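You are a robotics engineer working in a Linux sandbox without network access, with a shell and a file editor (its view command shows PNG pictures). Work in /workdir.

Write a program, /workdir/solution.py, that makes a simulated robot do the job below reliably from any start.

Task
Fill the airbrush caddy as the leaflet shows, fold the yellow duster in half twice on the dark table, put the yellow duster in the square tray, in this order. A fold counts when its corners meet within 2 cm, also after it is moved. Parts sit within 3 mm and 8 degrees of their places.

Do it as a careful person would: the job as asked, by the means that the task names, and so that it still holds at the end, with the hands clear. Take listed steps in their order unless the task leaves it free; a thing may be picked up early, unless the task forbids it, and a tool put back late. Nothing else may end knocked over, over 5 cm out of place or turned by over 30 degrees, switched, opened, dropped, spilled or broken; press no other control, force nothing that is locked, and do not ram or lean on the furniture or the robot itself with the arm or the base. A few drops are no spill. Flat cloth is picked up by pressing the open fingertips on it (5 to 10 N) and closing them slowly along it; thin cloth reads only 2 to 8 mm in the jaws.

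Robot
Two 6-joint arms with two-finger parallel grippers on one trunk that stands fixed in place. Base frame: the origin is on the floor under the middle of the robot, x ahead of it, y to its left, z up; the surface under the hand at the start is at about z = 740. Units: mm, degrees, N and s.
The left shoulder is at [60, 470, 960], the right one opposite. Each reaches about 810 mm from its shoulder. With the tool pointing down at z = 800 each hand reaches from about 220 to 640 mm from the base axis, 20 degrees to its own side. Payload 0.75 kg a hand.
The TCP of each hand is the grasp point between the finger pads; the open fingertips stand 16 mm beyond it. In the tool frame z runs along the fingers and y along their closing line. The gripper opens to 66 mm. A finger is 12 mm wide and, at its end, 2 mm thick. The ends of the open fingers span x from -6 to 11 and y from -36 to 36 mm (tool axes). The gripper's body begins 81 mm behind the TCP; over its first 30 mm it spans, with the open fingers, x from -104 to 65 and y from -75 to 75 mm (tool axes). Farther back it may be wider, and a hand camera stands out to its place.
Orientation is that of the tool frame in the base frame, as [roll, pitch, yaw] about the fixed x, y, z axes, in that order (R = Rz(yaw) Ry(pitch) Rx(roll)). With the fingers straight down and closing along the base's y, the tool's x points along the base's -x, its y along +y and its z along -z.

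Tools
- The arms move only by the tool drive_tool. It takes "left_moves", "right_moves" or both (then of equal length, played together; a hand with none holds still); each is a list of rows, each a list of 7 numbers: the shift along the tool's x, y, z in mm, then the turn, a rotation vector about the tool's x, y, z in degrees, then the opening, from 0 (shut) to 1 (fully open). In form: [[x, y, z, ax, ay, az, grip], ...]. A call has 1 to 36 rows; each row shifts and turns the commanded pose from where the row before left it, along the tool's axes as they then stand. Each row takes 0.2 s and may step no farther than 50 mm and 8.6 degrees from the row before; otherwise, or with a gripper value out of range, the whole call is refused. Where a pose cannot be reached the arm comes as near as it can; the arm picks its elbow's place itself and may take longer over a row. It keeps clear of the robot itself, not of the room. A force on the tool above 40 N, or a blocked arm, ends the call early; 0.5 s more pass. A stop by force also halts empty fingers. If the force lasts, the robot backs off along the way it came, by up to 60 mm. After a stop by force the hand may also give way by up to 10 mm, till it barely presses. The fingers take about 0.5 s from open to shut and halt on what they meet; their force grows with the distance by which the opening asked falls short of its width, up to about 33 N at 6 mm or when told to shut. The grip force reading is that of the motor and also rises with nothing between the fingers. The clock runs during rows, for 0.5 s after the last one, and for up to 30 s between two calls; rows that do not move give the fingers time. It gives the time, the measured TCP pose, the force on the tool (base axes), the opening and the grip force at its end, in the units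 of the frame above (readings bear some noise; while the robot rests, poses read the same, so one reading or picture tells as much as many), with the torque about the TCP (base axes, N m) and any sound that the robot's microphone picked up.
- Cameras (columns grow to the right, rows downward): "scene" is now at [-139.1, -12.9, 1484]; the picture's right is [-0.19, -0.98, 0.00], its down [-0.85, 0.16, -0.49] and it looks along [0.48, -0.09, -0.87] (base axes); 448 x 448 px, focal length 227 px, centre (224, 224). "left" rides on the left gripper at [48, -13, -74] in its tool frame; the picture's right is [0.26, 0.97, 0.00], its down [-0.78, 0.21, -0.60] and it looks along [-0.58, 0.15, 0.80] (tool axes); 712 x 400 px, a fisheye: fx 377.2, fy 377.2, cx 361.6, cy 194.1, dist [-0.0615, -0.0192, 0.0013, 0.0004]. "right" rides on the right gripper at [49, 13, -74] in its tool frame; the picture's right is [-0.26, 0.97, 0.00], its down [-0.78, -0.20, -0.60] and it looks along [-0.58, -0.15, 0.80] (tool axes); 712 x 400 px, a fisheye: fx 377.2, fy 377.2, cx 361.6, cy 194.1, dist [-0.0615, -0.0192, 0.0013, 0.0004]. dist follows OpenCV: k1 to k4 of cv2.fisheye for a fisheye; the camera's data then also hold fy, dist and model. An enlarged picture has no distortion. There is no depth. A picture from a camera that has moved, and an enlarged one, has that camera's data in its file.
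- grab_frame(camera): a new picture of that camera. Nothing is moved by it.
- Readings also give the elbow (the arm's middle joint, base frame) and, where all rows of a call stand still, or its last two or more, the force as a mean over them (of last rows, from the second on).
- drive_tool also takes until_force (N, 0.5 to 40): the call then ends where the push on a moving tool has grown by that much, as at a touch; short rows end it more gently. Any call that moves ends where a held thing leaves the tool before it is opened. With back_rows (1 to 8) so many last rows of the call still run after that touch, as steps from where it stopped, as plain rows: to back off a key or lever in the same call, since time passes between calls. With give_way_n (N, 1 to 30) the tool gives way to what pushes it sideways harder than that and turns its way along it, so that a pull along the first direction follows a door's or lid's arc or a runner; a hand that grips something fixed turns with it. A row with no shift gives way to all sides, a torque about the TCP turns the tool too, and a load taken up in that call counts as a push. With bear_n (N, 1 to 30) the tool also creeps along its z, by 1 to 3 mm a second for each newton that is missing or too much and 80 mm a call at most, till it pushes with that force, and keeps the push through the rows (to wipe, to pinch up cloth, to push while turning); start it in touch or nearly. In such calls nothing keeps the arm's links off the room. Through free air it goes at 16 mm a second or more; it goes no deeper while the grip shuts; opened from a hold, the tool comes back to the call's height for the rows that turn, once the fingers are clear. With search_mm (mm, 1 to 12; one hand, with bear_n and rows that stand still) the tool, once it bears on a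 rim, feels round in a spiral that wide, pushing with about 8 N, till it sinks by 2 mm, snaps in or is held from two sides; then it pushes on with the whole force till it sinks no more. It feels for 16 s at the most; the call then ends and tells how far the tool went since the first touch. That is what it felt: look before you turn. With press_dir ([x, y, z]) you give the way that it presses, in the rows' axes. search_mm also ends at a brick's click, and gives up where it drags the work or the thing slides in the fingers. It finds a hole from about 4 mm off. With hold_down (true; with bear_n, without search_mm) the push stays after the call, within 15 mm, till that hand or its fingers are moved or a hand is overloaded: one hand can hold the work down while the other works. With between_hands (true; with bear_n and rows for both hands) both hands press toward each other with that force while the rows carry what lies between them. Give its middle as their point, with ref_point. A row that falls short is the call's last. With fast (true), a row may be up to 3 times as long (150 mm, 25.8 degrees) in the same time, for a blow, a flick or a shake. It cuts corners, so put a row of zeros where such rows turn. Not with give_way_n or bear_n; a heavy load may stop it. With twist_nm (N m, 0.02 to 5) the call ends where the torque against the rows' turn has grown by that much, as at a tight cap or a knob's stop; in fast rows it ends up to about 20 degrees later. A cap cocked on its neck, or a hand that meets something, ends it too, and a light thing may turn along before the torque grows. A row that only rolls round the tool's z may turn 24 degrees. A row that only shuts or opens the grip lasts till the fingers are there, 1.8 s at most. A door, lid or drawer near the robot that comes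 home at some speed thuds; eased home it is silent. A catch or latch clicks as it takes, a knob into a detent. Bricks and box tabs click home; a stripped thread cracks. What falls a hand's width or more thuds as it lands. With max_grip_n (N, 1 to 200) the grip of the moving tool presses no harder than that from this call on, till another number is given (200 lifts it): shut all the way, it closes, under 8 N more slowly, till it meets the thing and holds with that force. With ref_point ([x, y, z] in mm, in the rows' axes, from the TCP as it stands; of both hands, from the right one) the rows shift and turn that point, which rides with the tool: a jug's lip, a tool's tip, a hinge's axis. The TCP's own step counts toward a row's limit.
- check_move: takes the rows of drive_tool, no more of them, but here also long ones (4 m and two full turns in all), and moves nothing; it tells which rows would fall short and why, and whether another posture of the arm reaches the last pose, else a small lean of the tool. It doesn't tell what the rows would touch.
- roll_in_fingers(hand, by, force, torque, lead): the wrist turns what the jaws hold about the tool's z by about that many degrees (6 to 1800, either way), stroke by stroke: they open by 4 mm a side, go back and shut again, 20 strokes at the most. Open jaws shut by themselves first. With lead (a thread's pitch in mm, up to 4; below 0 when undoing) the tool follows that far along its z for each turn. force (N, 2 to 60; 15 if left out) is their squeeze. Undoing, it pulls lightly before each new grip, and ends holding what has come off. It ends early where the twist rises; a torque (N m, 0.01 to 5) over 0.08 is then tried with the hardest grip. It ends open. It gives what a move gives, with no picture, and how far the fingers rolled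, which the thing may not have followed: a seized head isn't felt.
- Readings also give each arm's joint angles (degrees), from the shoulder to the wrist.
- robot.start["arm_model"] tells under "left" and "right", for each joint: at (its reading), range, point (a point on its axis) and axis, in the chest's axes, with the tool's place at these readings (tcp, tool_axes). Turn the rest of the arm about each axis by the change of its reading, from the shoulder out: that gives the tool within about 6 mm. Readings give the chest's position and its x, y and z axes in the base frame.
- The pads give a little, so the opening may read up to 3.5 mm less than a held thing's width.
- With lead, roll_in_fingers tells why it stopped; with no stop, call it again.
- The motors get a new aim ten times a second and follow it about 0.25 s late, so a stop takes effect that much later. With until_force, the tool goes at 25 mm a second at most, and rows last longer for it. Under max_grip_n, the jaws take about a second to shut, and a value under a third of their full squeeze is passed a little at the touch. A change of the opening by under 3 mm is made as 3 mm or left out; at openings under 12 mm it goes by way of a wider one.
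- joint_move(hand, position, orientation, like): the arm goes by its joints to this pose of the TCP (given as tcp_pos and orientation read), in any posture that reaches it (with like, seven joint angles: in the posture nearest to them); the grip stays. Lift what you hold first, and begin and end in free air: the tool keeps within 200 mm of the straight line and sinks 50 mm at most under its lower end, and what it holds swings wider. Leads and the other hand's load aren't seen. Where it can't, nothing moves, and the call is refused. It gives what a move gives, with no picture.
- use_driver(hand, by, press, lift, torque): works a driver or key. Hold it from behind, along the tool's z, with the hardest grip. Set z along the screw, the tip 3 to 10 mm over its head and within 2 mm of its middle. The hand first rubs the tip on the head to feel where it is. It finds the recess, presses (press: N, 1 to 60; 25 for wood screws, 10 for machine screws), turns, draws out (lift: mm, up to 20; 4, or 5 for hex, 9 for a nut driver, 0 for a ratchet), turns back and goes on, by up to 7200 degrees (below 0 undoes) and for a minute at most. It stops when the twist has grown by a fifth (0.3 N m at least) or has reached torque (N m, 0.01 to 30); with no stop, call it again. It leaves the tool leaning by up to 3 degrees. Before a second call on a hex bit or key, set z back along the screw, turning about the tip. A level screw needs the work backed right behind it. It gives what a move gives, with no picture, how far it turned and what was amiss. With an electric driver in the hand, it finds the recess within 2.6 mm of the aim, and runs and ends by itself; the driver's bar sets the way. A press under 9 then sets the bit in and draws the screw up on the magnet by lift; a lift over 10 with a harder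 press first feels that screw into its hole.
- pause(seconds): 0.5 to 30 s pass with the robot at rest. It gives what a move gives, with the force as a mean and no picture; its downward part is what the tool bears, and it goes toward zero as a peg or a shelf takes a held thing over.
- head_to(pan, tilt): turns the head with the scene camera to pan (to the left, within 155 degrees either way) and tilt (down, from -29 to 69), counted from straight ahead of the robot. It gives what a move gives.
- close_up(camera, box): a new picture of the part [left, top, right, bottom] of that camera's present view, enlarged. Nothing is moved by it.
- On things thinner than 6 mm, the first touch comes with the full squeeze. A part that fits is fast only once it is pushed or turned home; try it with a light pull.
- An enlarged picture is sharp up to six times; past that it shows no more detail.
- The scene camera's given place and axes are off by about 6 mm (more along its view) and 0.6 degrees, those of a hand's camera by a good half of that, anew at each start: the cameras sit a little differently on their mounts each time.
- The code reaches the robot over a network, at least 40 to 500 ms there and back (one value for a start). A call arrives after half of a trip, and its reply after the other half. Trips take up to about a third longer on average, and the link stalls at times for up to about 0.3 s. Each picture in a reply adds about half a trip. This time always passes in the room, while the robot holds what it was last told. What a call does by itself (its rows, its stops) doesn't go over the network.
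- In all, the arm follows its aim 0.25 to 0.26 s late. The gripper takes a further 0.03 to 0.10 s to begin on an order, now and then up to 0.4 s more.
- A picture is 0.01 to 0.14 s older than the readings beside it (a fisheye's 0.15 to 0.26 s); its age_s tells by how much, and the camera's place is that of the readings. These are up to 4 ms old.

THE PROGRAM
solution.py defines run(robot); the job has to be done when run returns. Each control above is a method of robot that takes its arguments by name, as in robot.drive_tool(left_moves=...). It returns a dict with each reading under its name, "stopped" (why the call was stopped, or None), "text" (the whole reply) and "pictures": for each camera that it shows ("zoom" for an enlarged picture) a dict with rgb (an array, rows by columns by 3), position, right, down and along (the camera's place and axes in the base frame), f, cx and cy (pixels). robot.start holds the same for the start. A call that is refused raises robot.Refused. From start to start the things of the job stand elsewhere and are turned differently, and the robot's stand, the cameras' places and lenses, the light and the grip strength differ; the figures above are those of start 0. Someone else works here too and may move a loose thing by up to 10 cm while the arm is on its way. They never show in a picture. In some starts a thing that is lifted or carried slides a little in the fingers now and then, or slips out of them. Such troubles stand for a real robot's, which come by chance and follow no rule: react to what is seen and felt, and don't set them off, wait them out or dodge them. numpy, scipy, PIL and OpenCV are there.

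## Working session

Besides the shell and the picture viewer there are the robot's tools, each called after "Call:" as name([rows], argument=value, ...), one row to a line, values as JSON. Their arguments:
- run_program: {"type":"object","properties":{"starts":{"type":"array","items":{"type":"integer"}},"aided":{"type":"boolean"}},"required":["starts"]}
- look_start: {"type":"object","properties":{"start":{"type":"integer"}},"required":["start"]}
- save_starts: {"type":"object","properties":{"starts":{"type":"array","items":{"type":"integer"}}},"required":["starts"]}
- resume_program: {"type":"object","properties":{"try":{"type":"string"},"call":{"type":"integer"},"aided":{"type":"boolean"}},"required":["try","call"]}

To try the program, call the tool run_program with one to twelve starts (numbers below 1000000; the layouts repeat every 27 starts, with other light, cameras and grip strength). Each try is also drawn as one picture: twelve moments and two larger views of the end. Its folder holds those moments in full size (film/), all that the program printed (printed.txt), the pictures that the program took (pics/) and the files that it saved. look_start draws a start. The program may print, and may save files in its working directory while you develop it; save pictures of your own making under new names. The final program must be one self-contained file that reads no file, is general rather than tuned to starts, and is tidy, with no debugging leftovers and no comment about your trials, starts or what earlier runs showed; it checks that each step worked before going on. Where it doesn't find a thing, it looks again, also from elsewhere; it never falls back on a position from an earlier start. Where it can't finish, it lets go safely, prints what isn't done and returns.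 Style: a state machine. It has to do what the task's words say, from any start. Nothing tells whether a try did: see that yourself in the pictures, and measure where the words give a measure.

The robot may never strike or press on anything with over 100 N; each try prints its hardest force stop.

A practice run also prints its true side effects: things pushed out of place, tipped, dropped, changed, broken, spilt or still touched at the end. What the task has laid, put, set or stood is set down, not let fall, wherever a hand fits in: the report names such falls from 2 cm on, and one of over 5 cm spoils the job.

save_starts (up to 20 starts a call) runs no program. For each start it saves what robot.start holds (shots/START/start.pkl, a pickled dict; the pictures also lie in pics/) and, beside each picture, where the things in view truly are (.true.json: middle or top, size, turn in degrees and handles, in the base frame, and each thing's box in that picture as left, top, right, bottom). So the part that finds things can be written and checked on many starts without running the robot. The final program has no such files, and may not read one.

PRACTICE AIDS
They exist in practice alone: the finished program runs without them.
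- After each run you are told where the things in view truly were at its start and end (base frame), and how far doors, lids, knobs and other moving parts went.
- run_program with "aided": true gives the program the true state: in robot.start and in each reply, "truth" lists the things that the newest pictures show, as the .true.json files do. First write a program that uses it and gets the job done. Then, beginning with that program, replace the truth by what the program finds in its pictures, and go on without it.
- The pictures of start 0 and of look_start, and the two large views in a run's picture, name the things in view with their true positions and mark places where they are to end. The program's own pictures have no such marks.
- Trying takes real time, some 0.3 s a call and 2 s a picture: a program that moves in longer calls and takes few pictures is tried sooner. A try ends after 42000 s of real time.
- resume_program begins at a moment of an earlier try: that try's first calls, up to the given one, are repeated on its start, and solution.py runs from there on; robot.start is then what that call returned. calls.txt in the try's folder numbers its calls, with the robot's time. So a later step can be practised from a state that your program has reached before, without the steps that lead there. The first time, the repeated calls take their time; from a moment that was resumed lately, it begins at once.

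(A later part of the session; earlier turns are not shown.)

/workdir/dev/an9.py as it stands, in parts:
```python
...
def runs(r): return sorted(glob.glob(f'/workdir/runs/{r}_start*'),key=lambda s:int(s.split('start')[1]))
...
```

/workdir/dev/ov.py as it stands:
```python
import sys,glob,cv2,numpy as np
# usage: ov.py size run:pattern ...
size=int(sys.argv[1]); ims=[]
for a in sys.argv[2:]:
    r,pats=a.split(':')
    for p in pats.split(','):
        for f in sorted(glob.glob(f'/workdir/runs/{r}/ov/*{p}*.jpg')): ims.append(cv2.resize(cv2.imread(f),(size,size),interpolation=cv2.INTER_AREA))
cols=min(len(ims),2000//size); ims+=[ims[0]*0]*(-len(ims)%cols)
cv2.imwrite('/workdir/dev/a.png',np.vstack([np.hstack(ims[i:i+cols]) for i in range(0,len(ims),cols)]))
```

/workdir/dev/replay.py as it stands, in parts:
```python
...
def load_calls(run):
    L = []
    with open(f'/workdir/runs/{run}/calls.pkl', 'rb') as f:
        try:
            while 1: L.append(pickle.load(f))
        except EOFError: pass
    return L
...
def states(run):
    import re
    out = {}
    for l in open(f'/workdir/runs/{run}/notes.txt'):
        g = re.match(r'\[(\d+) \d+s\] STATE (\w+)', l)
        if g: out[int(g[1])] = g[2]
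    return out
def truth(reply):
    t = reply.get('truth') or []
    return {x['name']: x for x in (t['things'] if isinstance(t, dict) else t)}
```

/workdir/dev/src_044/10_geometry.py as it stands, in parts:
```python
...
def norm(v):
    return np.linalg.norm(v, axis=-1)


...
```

```bash
cd /workdir/dev; cat > an42.py <<'EOF'
from an9 import *
from replay import load_calls,truth,states
from scipy.spatial.transform import Rotation as Ro
import os
for d in [d for p in sys.argv[1].split(',') for d in (runs(p) if '_' not in p else ['/workdir/runs/'+p])]:
    run=os.path.basename(d); C=load_calls(run); st=states(run); ks=sorted(st)
    s=[k for k in ks if st[k]=='stow']
    if not s: continue
    a=s[-1]; b=min([k for k in ks if k>a]+[len(C)]); out=[]
    for i in range(a,b):
        r=C[i][2]; t=truth(r).get('yellow duster')
        if not t or C[i][0]!='drive_tool': continue
        c=np.array(t['own_corners'],float); R=Ro.from_euler('xyz',r['right_orientation'],degrees=True).as_matrix(); y=R[:2,1]/np.linalg.norm(R[:2,1]); tip=np.array(r['right_tcp_pos'])+16*R[:,2]
        if (tip[:2]-c[0,:2])@y<0: y=-y
        M=np.array([y,[-y[1],y[0]]]); g=lambda k:(M@(c[k]-c[0])[:2])
        o=f"{r['right_opening']:.0f}:{g(3)[0]:.0f},{g(1)[0]:.0f},{g(2)[0]:.0f}@{(M@(tip-c[0])[:2])[0]:.0f},{(M@(tip-c[0])[:2])[1]:.0f}"
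        if not out or out[-1].split('@')[0]!=o.split('@')[0] or r['right_opening']<20: out.append(o)
    print(d[-4:],' '.join(out[1:]))
EOF
time python an42.py 044,043
```

```text
0010 44:13,2,6@123,51 44:14,3,7@124,51 8:14,3,5@103,49 3:13,2,7@106,50 3:13,2,6@89,73 3:13,2,7@78,77 3:14,2,6@74,75 3:3,2,6@85,72 3:3,3,8@96,68 44:4,3,8@109,67
0042 44:9,-2,1@107,61 44:9,-2,2@109,61 4:9,-2,2@76,78 3:9,-1,2@76,80 3:8,-1,2@72,80 3:9,-2,2@63,80 3:9,-2,2@63,78 3:4,2,4@75,74 3:3,2,4@86,70 44:3,1,3@98,71
0070 44:15,5,9@116,64 44:16,6,10@114,63 3:16,6,9@92,72 3:15,6,9@93,69 3:15,7,9@82,73 3:16,7,10@77,74 3:16,7,8@77,66 3:15,4,5@83,70 3:14,4,7@93,72 44:15,4,6@107,74
0111 44:13,3,8@124,42 44:13,3,7@124,42 3:14,3,7@111,34 3:14,3,6@114,34 3:14,4,7@104,55 3:14,3,8@100,58 3:13,2,6@93,57 3:13,2,6@100,52 3:13,3,7@109,52 44:13,3,7@120,52
0115 44:11,2,4@118,50 44:11,3,5@117,51 4:12,3,4@107,32 3:13,3,3@106,37 3:13,2,3@94,64 3:12,1,2@86,70 3:13,0,2@84,68 3:8,1,1@92,63 3:7,1,2@101,62 44:7,1,1@114,62
0144 44:13,4,8@121,60 44:14,4,8@119,60 3:14,4,7@106,60 3:14,4,7@104,61 3:14,3,8@95,65 3:14,4,7@90,66 3:14,3,7@85,61 3:12,3,6@96,56 3:12,4,6@105,53 44:12,3,6@118,54
0174 44:7,4,16@97,61 44:7,5,16@100,60 44:7,5,17@101,63 5:8,4,21@79,68 5:8,8,23@79,69 4:7,7,22@66,74 4:6,6,21@61,75 4:7,6,21@61,73 4:2,12,26@63,77 4:3,13,29@79,71 44:4,12,27@92,75 44:4,13,28@160,79
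0202 44:13,0,2@124,48 44:14,1,2@123,46 6:13,-0,0@96,55 3:14,2,2@91,67 3:13,3,3@75,83 3:14,2,2@64,87 3:13,3,1@57,84 3:5,5,3@73,78 3:4,5,5@82,76 44:4,4,4@93,75
0233 44:11,-1,1@113,50 44:12,-1,1@116,51 4:13,-4,-2@77,77 4:12,-5,-3@74,80 4:11,-7,-4@66,85 4:11,-7,-5@55,89 4:11,-6,-4@56,87 4:6,-5,-2@64,80 4:6,-5,-2@71,79 44:6,-5,-1@85,80
0262 44:20,20,13@120,64 44:20,20,14@120,64 4:20,21,16@111,63 4:19,23,16@114,58 4:20,25,19@112,63 4:20,26,18@96,70 4:20,26,18@90,71 4:6,17,8@95,60 3:16,29,20@119,54 44:16,28,21@132,56
0290 44:13,10,8@114,57 44:13,9,7@112,55 3:15,8,7@106,39 3:14,7,7@107,31 3:16,9,8@102,39 3:15,8,7@99,40 3:16,8,8@95,40 3:7,6,5@92,52 3:6,6,5@104,46 44:7,6,6@116,48
0318 44:16,7,7@116,72 7:16,7,7@99,78 3:15,10,11@86,94 3:15,11,10@78,95 3:14,11,10@62,95 3:15,12,9@57,88 3:8,20,20@86,75 3:8,21,22@99,71 44:8,19,19@112,71
1705 44:13,5,7@119,59 9:14,6,7@106,52 4:14,10,13@120,41 4:13,11,13@106,64 4:13,12,12@92,73 4:13,11,11@87,69 4:11,12,13@100,61 4:13,15,16@114,62 44:13,13,14@127,60
1710 44:12,2,7@110,70 43:13,3,8@110,71 7:13,2,7@84,77 3:13,3,7@77,85 3:13,2,7@65,88 3:13,3,8@59,90 3:12,2,7@55,87 3:6,3,6@57,91 3:6,4,8@70,90 44:6,3,7@83,93
1739 44:14,2,4@119,59 43:14,2,4@116,57 3:15,2,5@92,61 3:14,2,11@99,58 3:15,4,13@95,62 3:15,4,14@90,66 3:15,2,13@84,65 3:11,2,14@87,68 3:11,4,16@99,62 44:11,4,11@111,64
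1744 44:13,3,7@113,54 44:13,4,8@119,55 3:14,4,6@104,44 3:14,3,5@106,44 3:14,2,5@97,59 3:14,1,5@87,64 3:14,2,5@86,63 3:12,2,4@91,63 3:12,3,5@103,61 44:13,3,6@116,63
1773 44:13,9,11@119,60 44:14,10,12@121,60 8:13,10,11@99,65 5:14,12,16@105,59 5:14,13,17@103,61 5:13,13,16@94,65 5:14,13,16@92,61 5:12,12,15@95,57 5:14,17,20@106,58 44:15,16,20@120,56
1774 44:16,12,13@114,62 44:15,12,13@113,62 3:17,12,13@99,66 3:16,11,13@98,66 3:15,11,13@97,66 3:16,12,13@91,65 3:17,12,13@87,63 3:15,13,14@91,63 3:14,13,14@102,59 44:15,14,15@114,61
1802 44:12,1,7@118,54 4:12,0,6@95,72 3:12,0,6@96,72 3:12,-0,6@92,72 3:12,-0,6@86,73 3:12,-1,4@85,69 3:13,0,4@94,63 3:13,1,5@103,64 44:13,0,4@115,65
1806 44:13,4,3@114,67 44:12,3,2@111,66 4:14,4,7@93,61 3:14,4,7@95,59 3:13,6,8@84,65 3:13,6,8@80,65 3:14,6,7@75,64 3:8,12,11@85,64 3:8,12,12@97,64 44:9,12,10@110,65
1810 44:13,4,8@109,72 44:13,5,8@110,72 3:15,4,7@96,71 3:15,5,7@98,69 3:16,4,8@90,74 3:15,3,7@79,77 3:15,3,7@74,74 3:7,2,6@83,73 3:7,2,6@94,71 43:7,2,5@108,73
1835 44:10,10,11@110,70 44:9,10,11@111,71 6:10,10,11@92,71 5:11,12,13@93,71 4:11,12,13@87,76 3:11,12,13@77,76 3:10,11,12@71,72 3:9,15,17@83,70 3:9,16,17@96,66 44:9,16,17@109,67
1843 44:16,9,5@119,62 44:15,9,5@118,61 7:16,8,5@98,62 4:17,9,1@87,77 4:16,9,-1@80,79 4:16,9,-1@74,80 4:16,8,-1@69,76 4:13,11,4@78,77 4:14,12,6@90,72 44:14,11,6@104,72
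1858 44:8,7,11@111,73 7:9,8,12@93,62 7:8,12,18@97,62 7:9,13,19@102,61 44:9,12,17@115,60 66:9,12,17@122,65 44:9,12,17@113,62 44:9,12,18@109,63 7:9,13,18@93,66 6:9,15,22@93,69 6:9,16,24@95,68 44:9,15,23@106,67 66:9,15,23@120,72 44:9,15,23@111,71 44:9,15,22@110,69 44:9,15,23@110,69 44:9,15,22@109,68 7:9,15,22@93,70 3:8,15,22@90,69 3:8,17,24@79,74 3:8,16,22@70,77 3:9,16,23@70,73 3:4,17,24@76,73 3:2,16,24@87,72 44:3,17,24@100,74
real	0m10.216s
user	0m3.910s
sys	0m4.347s
```

```bash
cd /workdir/dev; python ov.py 900 044_start20262:c_half,c_2_edge 044_start20115:c_half,c_2_edge
```

```text
(no output)
```

View /workdir/dev/a.png

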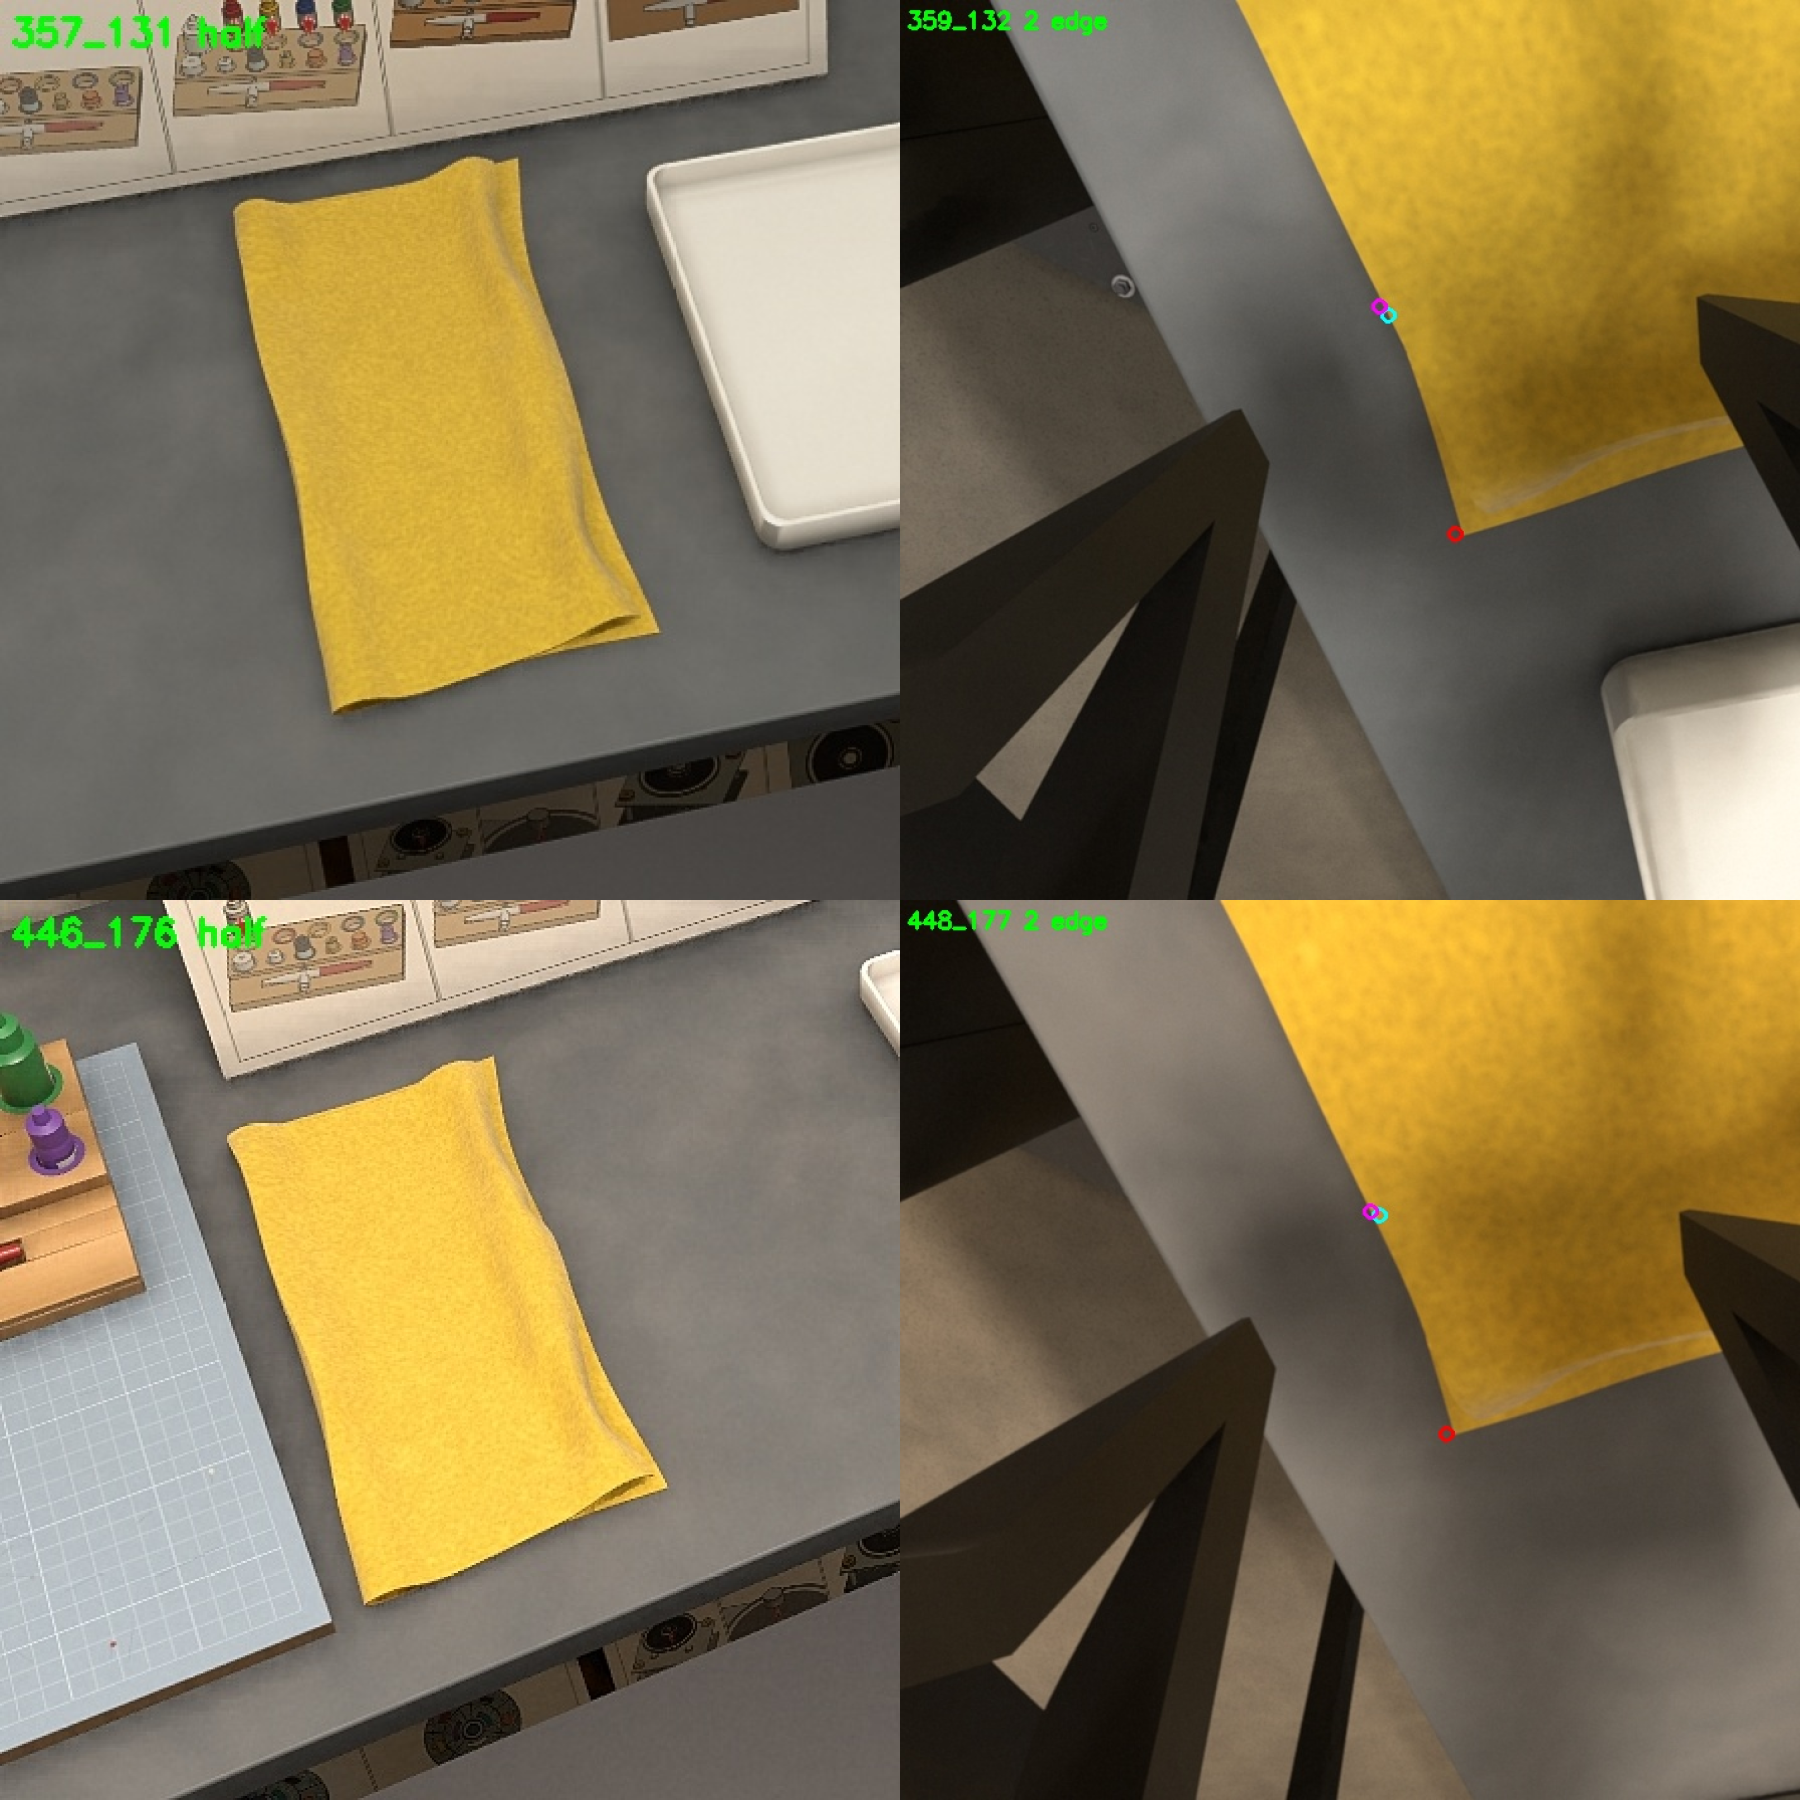

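```bash
cd /workdir; ls; ls runs | tail -30; wc -l src/*.py; cat src/70_cloth.py
```

```text
dev
pics
runs
shots
solution.py
src
start0
042_start6656
042_start6684
042_start6713
042_start6745
042_start6773
042_start6802
043_start1705
043_start1710
043_start1739
043_start1744
043_start1773
043_start1774
043_start1802
043_start1806
043_start1810
043_start1835
043_start1843
043_start1858
044_start20010
044_start20042
044_start20070
044_start20111
044_start20115
044_start20144
044_start20174
044_start20202
044_start20233
044_start20262
044_start20290
044_start20318
   117 src/10_geometry.py
   300 src/20_shapes.py
   346 src/30_vision.py
   401 src/35_scene.py
   387 src/40_arm.py
   322 src/50_plan.py
   301 src/60_parts.py
   381 src/70_cloth.py
   249 src/80_job.py
  2804 total


# ------------------------------------------------------ handling the duster

TIP = np.array([3.5, 0, Fingers.TIP])       # the middle of the fingertips

# How an edge is held. The fingers are set down `opening` apart and press with `force`, the one behind higher by
# `rise` (open, nearly shut); they shut with `push` against the drag. The edge falls `tab` ahead of them as they open.
Hold = namedtuple('Hold', 'layers opening rise force push tab')
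SINGLE, DOUBLE, FOURFOLD = Hold(1, 35, (1.2, 0), 3, 0, 26), Hold(2, 46, (1.6, 1), 4, 2, 30), Hold(4, 44, (1.6, 1), 4, 2, 35)
def probe(*a): pass  # dev
record, seen, _job, _stage = probe, probe, [0], ['']  # dev


def tips_at(rotation, point):
    """Tool poses that have the fingertips at a point, for a rotation or a stack of them."""
    T = np.tile(np.eye(4), rotation.shape[:-2] + (1, 1))
    T[..., :3, :3], T[..., :3, 3] = rotation, point - rotation @ TIP
    return T


def tips(arm):
    return carry(arm.T, TIP)


def at_height(points, height):
    """Points moved to a height over the table."""
    return points * (1, 1, 0) + Z * (TABLE_Z + height)


class Pinch:
    """One or two hands that hold an edge of the duster, `inset` from its corners. Their fingers close along `ahead`,
    the way that the edge faces. `sides` tells for each hand whether it is to the left (1) or to the right (-1) of
    that, and `cameras` whether its camera is on its outer (1) or inner side (-1). Points are rows, one for each hand."""
    LEANS = np.arange(-48, 49, 4.0)
    GAP, STEEPEST = 5, 14

    def __init__(self, world, hold, sides, cameras, leans, ahead, inset=0):
        self.world, self.hold, self.arms, self.sides = world, hold, list(sides), np.array(list(sides.values()))
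        self.cameras, self.leans, self.ahead, self.inset = cameras, np.array(leans, float), ahead, inset
        self.attitudes, self.span = None, 0
        self.onward = Z * 5         # how much farther the hands have to be able to go from a stance

    @property
    def tilt(self):
        return np.arctan2(self.hold.rise[0], self.hold.opening) / RAD

    @property
    def across(self):
        return np.cross(Z, self.ahead)

    @property
    def outward(self):
        return np.outer(self.sides, self.across)

    @property
    def poses(self):
        return np.array([arm.T for arm in self.arms])

    @property
    def points(self):
        return np.array([tips(arm) for arm in self.arms])

    def stance(self, points, tilt, play):
        """Tool poses with the fingertips at the points: in reach, clear of each other and near to the last ones.
        They may lean sideways, and differ by about `play` from the wished tilt, which puts the wrist ahead."""
        attitudes = np.array(list(itertools.product(self.LEANS, self.LEANS if play else [tilt])))
        rotations = turn(Z * bearing(self.ahead)) @ hinge(Y, attitudes[:, 1]) @ hinge(X, attitudes[:, 0])
        ranked = []
        for index, (arm, point) in enumerate(zip(self.arms, points)):
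            poses = tips_at(rotations @ pointing(-90 * self.sides[index] * self.cameras[index]), point)
            cost = (((attitudes - (self.leans[index], tilt)) / (6 * len(self.arms), play or 1)) ** 2).sum(1)
            cost += posture_cost(arm, poses) + posture_cost(arm, shifted(poses, self.onward))
            if self.attitudes is not None:
                cost += (((attitudes - self.attitudes[index]) / 20) ** 2).sum(1)
            order, cloud = np.argsort(cost)[:min(150, np.isfinite(cost).sum())], hand_cloud(arm, max(arm.opening, 10))
            if len(order):
                gap = self.world.clearance(shifted(poses[order], Z * 6), cloud, off_walls=8)
                cost[order] += np.maximum(8 - gap, 0) ** 2 / 8
                order = order[gap > 2.5]
            ranked.append([(cost[k], attitudes[k], poses[k], carry(poses[k], cloud)) for k in order])
        for choice in sorted(itertools.product(*ranked), key=lambda choice: sum(option[0] for option in choice))[:3000]:
            _, attitudes, poses, clouds = zip(*choice)
            if len(clouds) == 1 or cKDTree(clouds[0]).query(clouds[1], distance_upper_bound=22)[0].min() > 22:
                self.attitudes = np.array(attitudes)
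                return np.array(poses)
        raise Trouble('the hands do not reach the duster')

    def through(self, stances, pace=0.4, opening=None, free=True):
        """Take the hands through stances, without a halt between them."""
        tip = pose(position=TIP)
        ways = np.array([self.poses, *stances]).swapaxes(0, 1) @ tip
        twists = np.array([list(map(twist_between, way, way[1:])) for way in ways])
        marks = np.r_[0, np.cumsum(np.maximum(norm(twists[..., :3]) / 45, norm(twists[..., 3:]) / 8).max(0) + 0.01)]
        shares = np.interp(eased(int(2 + 1.5 * marks[-1] / pace)) * marks[-1], marks, np.arange(len(marks)))
        legs = np.minimum(shares.astype(int), len(stances) - 1)
        routes = [[twisted(way[leg], twist[leg] * (share - leg)) for leg, share in zip(legs, shares)] for way, twist in zip(ways, twists)]
        drive({arm: arm.route(route @ inverse(tip)) for arm, route in zip(self.arms, routes)}, opening, free)
        note('through', self.attitudes.ravel(), *[np.r_[tips(arm) - way[-1, :3, 3], arm.opening] for arm, way in zip(self.arms, ways)])  # dev

    def way_to(self, start, end, turned=0, play=20):
        """Stances from one set of points to another, whose line and the fingers turn by an angle on the way."""
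        count = int(max(norm(end - start).max() / 45, abs(turned) / 12)) + 1
        stances, spokes = [], start - start.mean(0)
        rest = end - start.mean(0) - spokes @ turn(Z * turned).T
        for share in np.arange(1, count + 1) / count:
            self.ahead = turn(Z * turned / count) @ self.ahead
            stances.append(self.stance(start.mean(0) + spokes @ turn(Z * turned * share).T + rest * share, 0, play))
        return stances

    def go(self, *waypoints, turned=0, play=20, pace=0.4):
        """Carry the edge through sets of points; on the last leg the fingers turn by an angle."""
        stops = [self.points, *waypoints]
        self.through([stance for start, end in zip(stops, waypoints)
                      for stance in self.way_to(start, end, turned * (end is waypoints[-1]), play)], pace)
        self.check_hold()

    def settle(self, points, within=2):
        settle(dict(zip(self.arms, points)), TIP, within, 2, 1)

    def check_hold(self):
        if min(arm.opening for arm in self.arms) < 0.4:
            raise Trouble('the duster is not in the fingers')

    def standing(self, T, point, opening):
        """A tool pose, shifted so that the fingertip ahead stands with its inner edge at a point."""
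        side = np.sign(T[:3, 1] @ self.ahead)
        T = tips_at(T[:3, :3], point - T[:3, 1] * side * opening / 2)
        sole = carry(T, [(x, side * (opening / 2 + y), Fingers.TIP) for x in (-2, 9) for y in (0, 2)])
        return shifted(T, Z * (point[2] - sole[:, 2].min()))

    def footing(self, edges):
        """Tool poses with the open fingers astride points of the edge, the one ahead just outside of it."""
        opening = self.hold.opening
        middles = at_height(edges + self.ahead * (self.GAP - opening / 2), 2 + self.hold.rise[0] / 2)
        return np.array([self.standing(T, at_height(edge + self.ahead * self.GAP, 0), opening)
                         for T, edge in zip(self.stance(middles, self.tilt, 0), edges)])

    def edge_in(self, view, edge, within):
        """Where a view shows the edge, on the line along `ahead` through a point that is near to it."""
        offsets = cloth_rim(view, edge, within + 10) - edge
        beyond = (offsets @ self.ahead)[abs(offsets @ self.across) < 9].max(initial=-99)
        if abs(beyond) > within:
            raise Trouble("the duster's edge is not where it was seen")
        return edge + self.ahead * beyond

    def edge_seen(self, arm, edge, outward):
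        """Where exactly to take the edge, as the hand camera sees it and, if that is in its view, the corner."""
        edge = at_height(edge, self.hold.layers)
        view, corner = arm.look(frame_at(edge + outward * self.inset / 2, 35 + self.inset / 2)), edge + outward * self.inset
        before = edge  # dev
        if self.inset and view.visible(corner + np.outer((0, 4, 8), self.ahead + outward), []).all():
            corner = cloth_corner(view, corner, self.ahead + outward, 22)
            edge = edge + outward * ((corner - edge) @ outward - self.inset)
        edge = self.edge_in(view, edge, 30)
        mark(view, 'edge', [before, edge, edge + outward * self.inset]); note('edge', arm.name, edge - before)  # dev
        return edge

    def take(self, corners):
        """Pinch the edge and lift it a little. Gives the points at which it was taken."""
        edges, self.onward = corners - self.outward * self.inset, Z * 35
        footing = self.footing(edges)
        for arm, T in zip(self.arms, shifted(footing, -footing[:, :3, 2] * 40)):
            travel(self.world, arm, T, arm.WIDEST)
        edges = np.array([self.edge_seen(*each) for each in zip(self.arms, edges, self.outward)])
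        over = shifted(self.footing(edges), Z * (8 + self.hold.layers))
        self.through([shifted(over, Z)], 0.3, self.hold.opening)
        for arm, T in zip(self.arms, over):
            arm.settle(T, TIP, tries=0)
        self.settle((over @ np.r_[TIP, 1])[:, :3], 1.2)
        self.leans, self.span = self.attitudes[:, 0], norm(edges[0] - edges[-1])
        record(_job[0], f'{_stage[0]} before', dict(edges=edges, set=dict(lean=self.leans[0])))  # dev
        self.scoop(at_height(edges + self.ahead * self.GAP, 0))
        self.through([shifted(self.poses, Z * 20)], 0.15, 0, False)
        self.onward = Z * 5
        self.check_hold()
        return edges

    def press(self, poses, force):
        """Set the fingertips down at poses and press them on."""
        drive({arm: np.vstack([arm.route(straight(arm.T, T, count=3)), arm.pushing([T], -Z * force)])
               for arm, T in zip(self.arms, poses)}, free=False, max_grip_n=200)
        note('press', *[np.r_[tips(arm) - carry(T, TIP), arm.read('wrist_force')] for arm, T in zip(self.arms, poses)])  # dev

    def shutting(self, arm, start, widths):
        """The poses of a hand whose finger ahead goes the whole way while the jaws shut. It tilts so that both
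        fingertips stay down, as far as the arm's joints allow."""
        rises = np.interp(widths, (12, self.hold.opening), self.hold.rise[::-1])
        tilts = np.clip(np.arctan2(rises, np.maximum(widths, 1)) / RAD, self.tilt, self.STEEPEST) - self.tilt
        for most in np.linspace(tilts[-1], 0, 6):
            poses = np.array([self.standing(pose(turn(self.across * min(tilt, most))) @ arm.T,
                                            start - self.ahead * (self.hold.opening - max(width, 3)), width)
                              for width, tilt in zip(widths, tilts)])
            if (arm.margin(arm.calibration.joints(poses)) > (0, 0.5, 1, 0, 7, 0)).all():
                break
        note('tilts', self.tilt, most, arm.calibration.joints(poses)[[0, -1]].round().ravel())  # dev
        return poses

    def scoop(self, starts):
        """Press the fingertips down and close them slowly, so that the one ahead raises the edge."""
        hold, row = self.hold, 0
        widths = np.r_[np.linspace(hold.opening, 0, int(hold.opening / 3.3) + 1), 0, 0]
        ways = np.array([self.shutting(arm, start, widths) for arm, start in zip(self.arms, starts)])
        for _ in range(3):
            self.press(ways[:, row], hold.force)
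            routes = {arm: arm.pushing(way[row + 1:], -Z * hold.force - self.ahead * hold.push) for arm, way in zip(self.arms, ways)}
            if not drive(routes, widths[row + 1:], free=False, expect_stop=True):
                break
            row = min(np.argmax(widths < min(arm.opening for arm in self.arms) + 1), len(widths) - 2)
        note('closed', *[np.r_[tips(arm) - carry(way[-1], TIP), arm.read('wrist_force'), arm.opening, arm.read('grasp_force')] for arm, way in zip(self.arms, ways)])  # dev

    def left_behind(self, head, edge):
        """Whether some of the cloth still lies where the edge has been taken from."""
        view = head.glance(frame_at(edge - self.ahead * 30, 90))
        offsets = cloth_rim(view, edge, 120) - edge
        inward = -(offsets @ self.ahead)[abs(offsets @ self.outward[0] - 25) < 22].max(initial=-120)
        mark(view, 'under', [edge, edge - self.ahead * inward]); note('under', inward); record(_job[0], '2 taken', dict(under=inward))  # dev
        return inward < 55

    def corners_near(self, corners):
        """The corners that lie ahead, as far as the hand cameras show them. One on the outer side of its hand
        sees only the edge next to the corner."""
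        corners = corners.copy()
        for index, (arm, outward, camera) in enumerate(zip(self.arms, self.outward, self.cameras)):
            spot = corners[index] - outward * 70 * (camera > 0)
            view = arm.look(frame_at(spot, 35))
            before = corners[index].copy()  # dev
            with suppress(Trouble):
                corners[index] += (self.edge_in(view, spot, 22) if camera > 0 else cloth_corner(view, spot, self.ahead + outward, 25)) - spot
            mark(view, 'corner', [spot, spot + corners[index] - before]); note('corner', arm.name, corners[index], corners[index] - before)  # dev
        return corners

    def over(self, corners, short, height):
        """Where the fingertips are when the held corners are a little short of others, with the edge just taut."""
        points = at_height(corners - self.outward * self.inset - self.ahead * (self.hold.tab + short), height)
        return points.mean(0) + unit(points - points.mean(0)) * (self.span + 4) / 2

    def face(self, corners):
        """Turn `ahead` square to the line of two corners."""
        if len(corners) > 1:
            self.ahead = unit(np.cross(self.sides @ corners, Z))

    def lay_on(self, corners, radius, lead, drop, allowance):
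        """Bring the held corners over the ones that lie ahead and let them go from the height `drop`.
        The layers do not slide on each other, so where the corners end is decided on the way down: the hands
        keep `lead` ahead of a slope of 45 degrees, and are off by `allowance` for the way that the corners fall.
        Gives the points at which the fingers opened."""
        thickness, tab = 4 * self.hold.layers, self.hold.tab
        self.face(corners)
        self.go(self.over(corners + allowance, radius - tab, radius - tab + 2),
                self.over(corners + allowance, 90 - lead, thickness + 85), play=12, pace=0.3)
        corners = self.corners_near(corners)
        self.face(corners)
        self.onward = self.ahead * 24 + Z * 10
        for height in (66, 40):
            goals = self.over(corners + allowance, height - lead, thickness + height)
            self.go(goals, play=8, pace=0.12)
            if height > 50:
                self.settle(goals)
        goals = self.over(corners + allowance, 4.5, thickness + drop)
        self.go(goals + Z * 3 - self.ahead * 2, play=8, pace=0.15)
        self.settle(goals)
        probe('laid', self.arms, dict(corners=corners, goals=goals, attitudes=self.attitudes))  # dev
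        self.let_go()
        return goals

    def let_go(self):
        """Open the finger ahead, so that the edge falls that way."""
        widths = np.linspace(0, 44, 4)[1:]
        along = Z * abs(self.poses[:, 2:3, 1]) + self.ahead * 0.6
        ways = [np.array([shifted(T, way * (width - 4) / 2) for width in widths]) for T, way in zip(self.poses, along)]
        drive({arm: arm.route(way) for arm, way in zip(self.arms, ways)}, widths, False)
        self.onward = Z * 5
        self.through([shifted(self.poses, Z * 18)], 0.2)

    def smooth(self, points):
        """Stroke out the ridge that the fingers have left in the edge: set them down astride of it and open them."""
        widths, points = np.linspace(43, Arm.WIDEST, 8), at_height(points, 3)
        record(_job[0], '2 left')  # dev
        self.through(self.way_to(self.points, at_height(points, 45), 90, play=6), opening=widths[0])
        poses = np.array([self.standing(T, point + self.ahead * widths[0] / 2, widths[0])
                          for T, point in zip(self.stance(points, 0, 0), points)])
        self.through([shifted(poses, Z * 9)], 0.2)
        self.press(poses, 2)
        drive({arm: arm.pushing([T] * len(widths), -Z * 2) for arm, T in zip(self.arms, poses)}, widths, False)
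        self.through([shifted(self.poses, Z * 22)], 0.2)

    def leave(self):
        up = self.points + Z * 30
        aside = up + Z * 30 + [Y * 70 * arm.side for arm in self.arms]
        self.through(self.way_to(self.points, up, play=8) + self.way_to(up, aside, play=8))


def trailing_corners(head, edge, ahead, width, height):
    """The right and the left corner of an edge that has been laid down, as far as the scene camera shows them."""
    view = head.glance(frame_at(at_height(edge, 0), width / 2 + 50))
    outwards = np.outer((-1, 1), np.cross(Z, ahead))
    corners = at_height(edge + outwards * width / 2, height)
    for index, outward in enumerate(outwards):
        before = corners[index].copy()  # dev
        with suppress(Trouble):
            corners[index] = cloth_corner(view, corners[index], ahead + outward, 55)
        mark(view, 'corner', [before, corners[index]]); note('corner', 'head', corners[index], corners[index] - before)  # dev
    return corners


def fold_once(world, head, left, right):
    """Take the duster up by its near edge, turn it, lay half of it down and the other half on that."""
    duster, hang = world.duster, 238
    length, width = norm(duster.span), duster.width
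    pinch = Pinch(world, SINGLE, {left: -1, right: 1}, (1, -1), (20, 4), unit(duster.span), 44)
    pinch.take(duster.corners[[3, 0]])

    edge = np.array([max(world.table_edge + 12 + width / 2, 422),
                     np.clip(-160, world.tray.middle[1] + 141, world.board_edge - 8 - length / 2), 0])
    spokes, turned = np.outer((-1, 1), X) * pinch.span / 2, wrap(-90 - bearing(pinch.ahead))
    high = at_height(edge - Y * 15, length)
    pinch.go(at_height(pinch.points, 110), high - X * 40 + Y * 60 + spokes @ turn(-Z * turned).T, high + spokes, turned=turned)
    way = [(5, hang), (45, hang - 22), (57, hang - 32), (length / 2 + 8, hang - length / 2 + 6)]
    pinch.go(*[at_height(edge + Y * behind + spokes, height) for behind, height in way], pace=0.3)
    record(_job[0], '1 half down')  # dev
    pinch.lay_on(trailing_corners(head, edge, -Y, width, 1), length / 2, lead=16, drop=20, allowance=np.array([(3, 13, 0), (3, 4, 0)]))
    pinch.leave()


def fold_again(world, head, right):
    """Take the halved duster up by the middle of its near end, draw it out flat over the table's edge, and lay the
    held half on the other. Where the lower layer stays down, the upper one is only put back."""
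    duster, hang, towing = world.duster, 243, 100
    length = norm(duster.span)
    pinch = Pinch(world, DOUBLE, {right: 1}, (-1,), (-4,), unit(duster.span), 56)
    taken = pinch.take(duster.corners[:1])
    pinch.go(at_height(taken - pinch.ahead * 76, 60), play=8, pace=0.25)
    if pinch.left_behind(head, taken[0]):
        pinch.go(at_height(taken - pinch.ahead * DOUBLE.tab, 18), play=8, pace=0.25)
        pinch.let_go()
        pinch.smooth(taken - pinch.ahead * 18)
        pinch.leave()
        return

    y = max(taken[0, 1], world.tray.middle[1] + 215)
    before, edge = np.array([[world.table_edge - 42, y, 0]]), np.array([[max(world.table_edge + 35, 335), y, 0]])
    pinch.go(at_height(pinch.points, 130), at_height(before, length + 15), turned=wrap(180 - bearing(pinch.ahead)), pace=0.35)
    pinch.go(at_height(before, towing), at_height(edge + X * (hang + 48 - towing), towing), pace=0.3)
    record(_job[0], '2 towed')  # dev
    pinch.go(at_height(edge + X * (length / 2 + 8), hang - length / 2 + 6), pace=0.3)
    record(_job[0], '2 half down')  # dev
    crease, corner = trailing_corners(head, edge[0] + X * 15, -X, duster.width, 3)
    pinch.ahead = towards(180 + np.clip(bearing(corner - crease) + 90, -14, 5))
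    laid = pinch.lay_on(corner[None], length / 2, lead=21, drop=16, allowance=np.array([1.5, -1, 0]))
    pinch.smooth(laid + pinch.ahead * 15)
    pinch.leave()


def take_by_fold(pinch, edge):
    """Take the folded duster. Where it is bunched in the jaws its layers would shift, so it is taken anew."""
    for _ in range(3):
        edge = pinch.take(edge)
        if pinch.arms[0].opening < 5.3:
            return
        pinch.through([shifted(pinch.poses, -Z * 11)], 0.15, 0, False)
        pinch.let_go()
    pinch.take(edge)


def stow(world, right):
    """Take the folded duster by its last fold, swing it round and draw it into the tray."""
    tray, duster = world.tray, world.duster
    pinch = Pinch(world, FOURFOLD, {right: -1}, (1,), (0,), -unit(duster.span))
    take_by_fold(pinch, duster.edge_near(duster.corners.mean(0), pinch.ahead)[None])
    turned = (bearing(tray.T[:3, 0]) - bearing(pinch.ahead) + 45) % 90 - 135
    radius, ahead = norm(duster.span) / 2 - FOURFOLD.tab + 4, pinch.ahead
    for third in (1, 2, 3):
        spoke = turn(Z * turned * third / 3) @ ahead * (radius + 12 + 10 * third)
        pinch.go(at_height(duster.middle + spoke, 24 + 6 * third)[None], turned=turned / 3, pace=0.25)
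    goal = at_height(tray.middle + pinch.ahead * radius, Tray.FLOOR + 16)[None]
    pinch.go(at_height(goal - pinch.ahead * 40, 42), pace=0.3)
    pinch.go(goal, play=12, pace=0.25)
    record(_job[0], '3 laid')  # dev
    pinch.let_go()
    pinch.leave()
```

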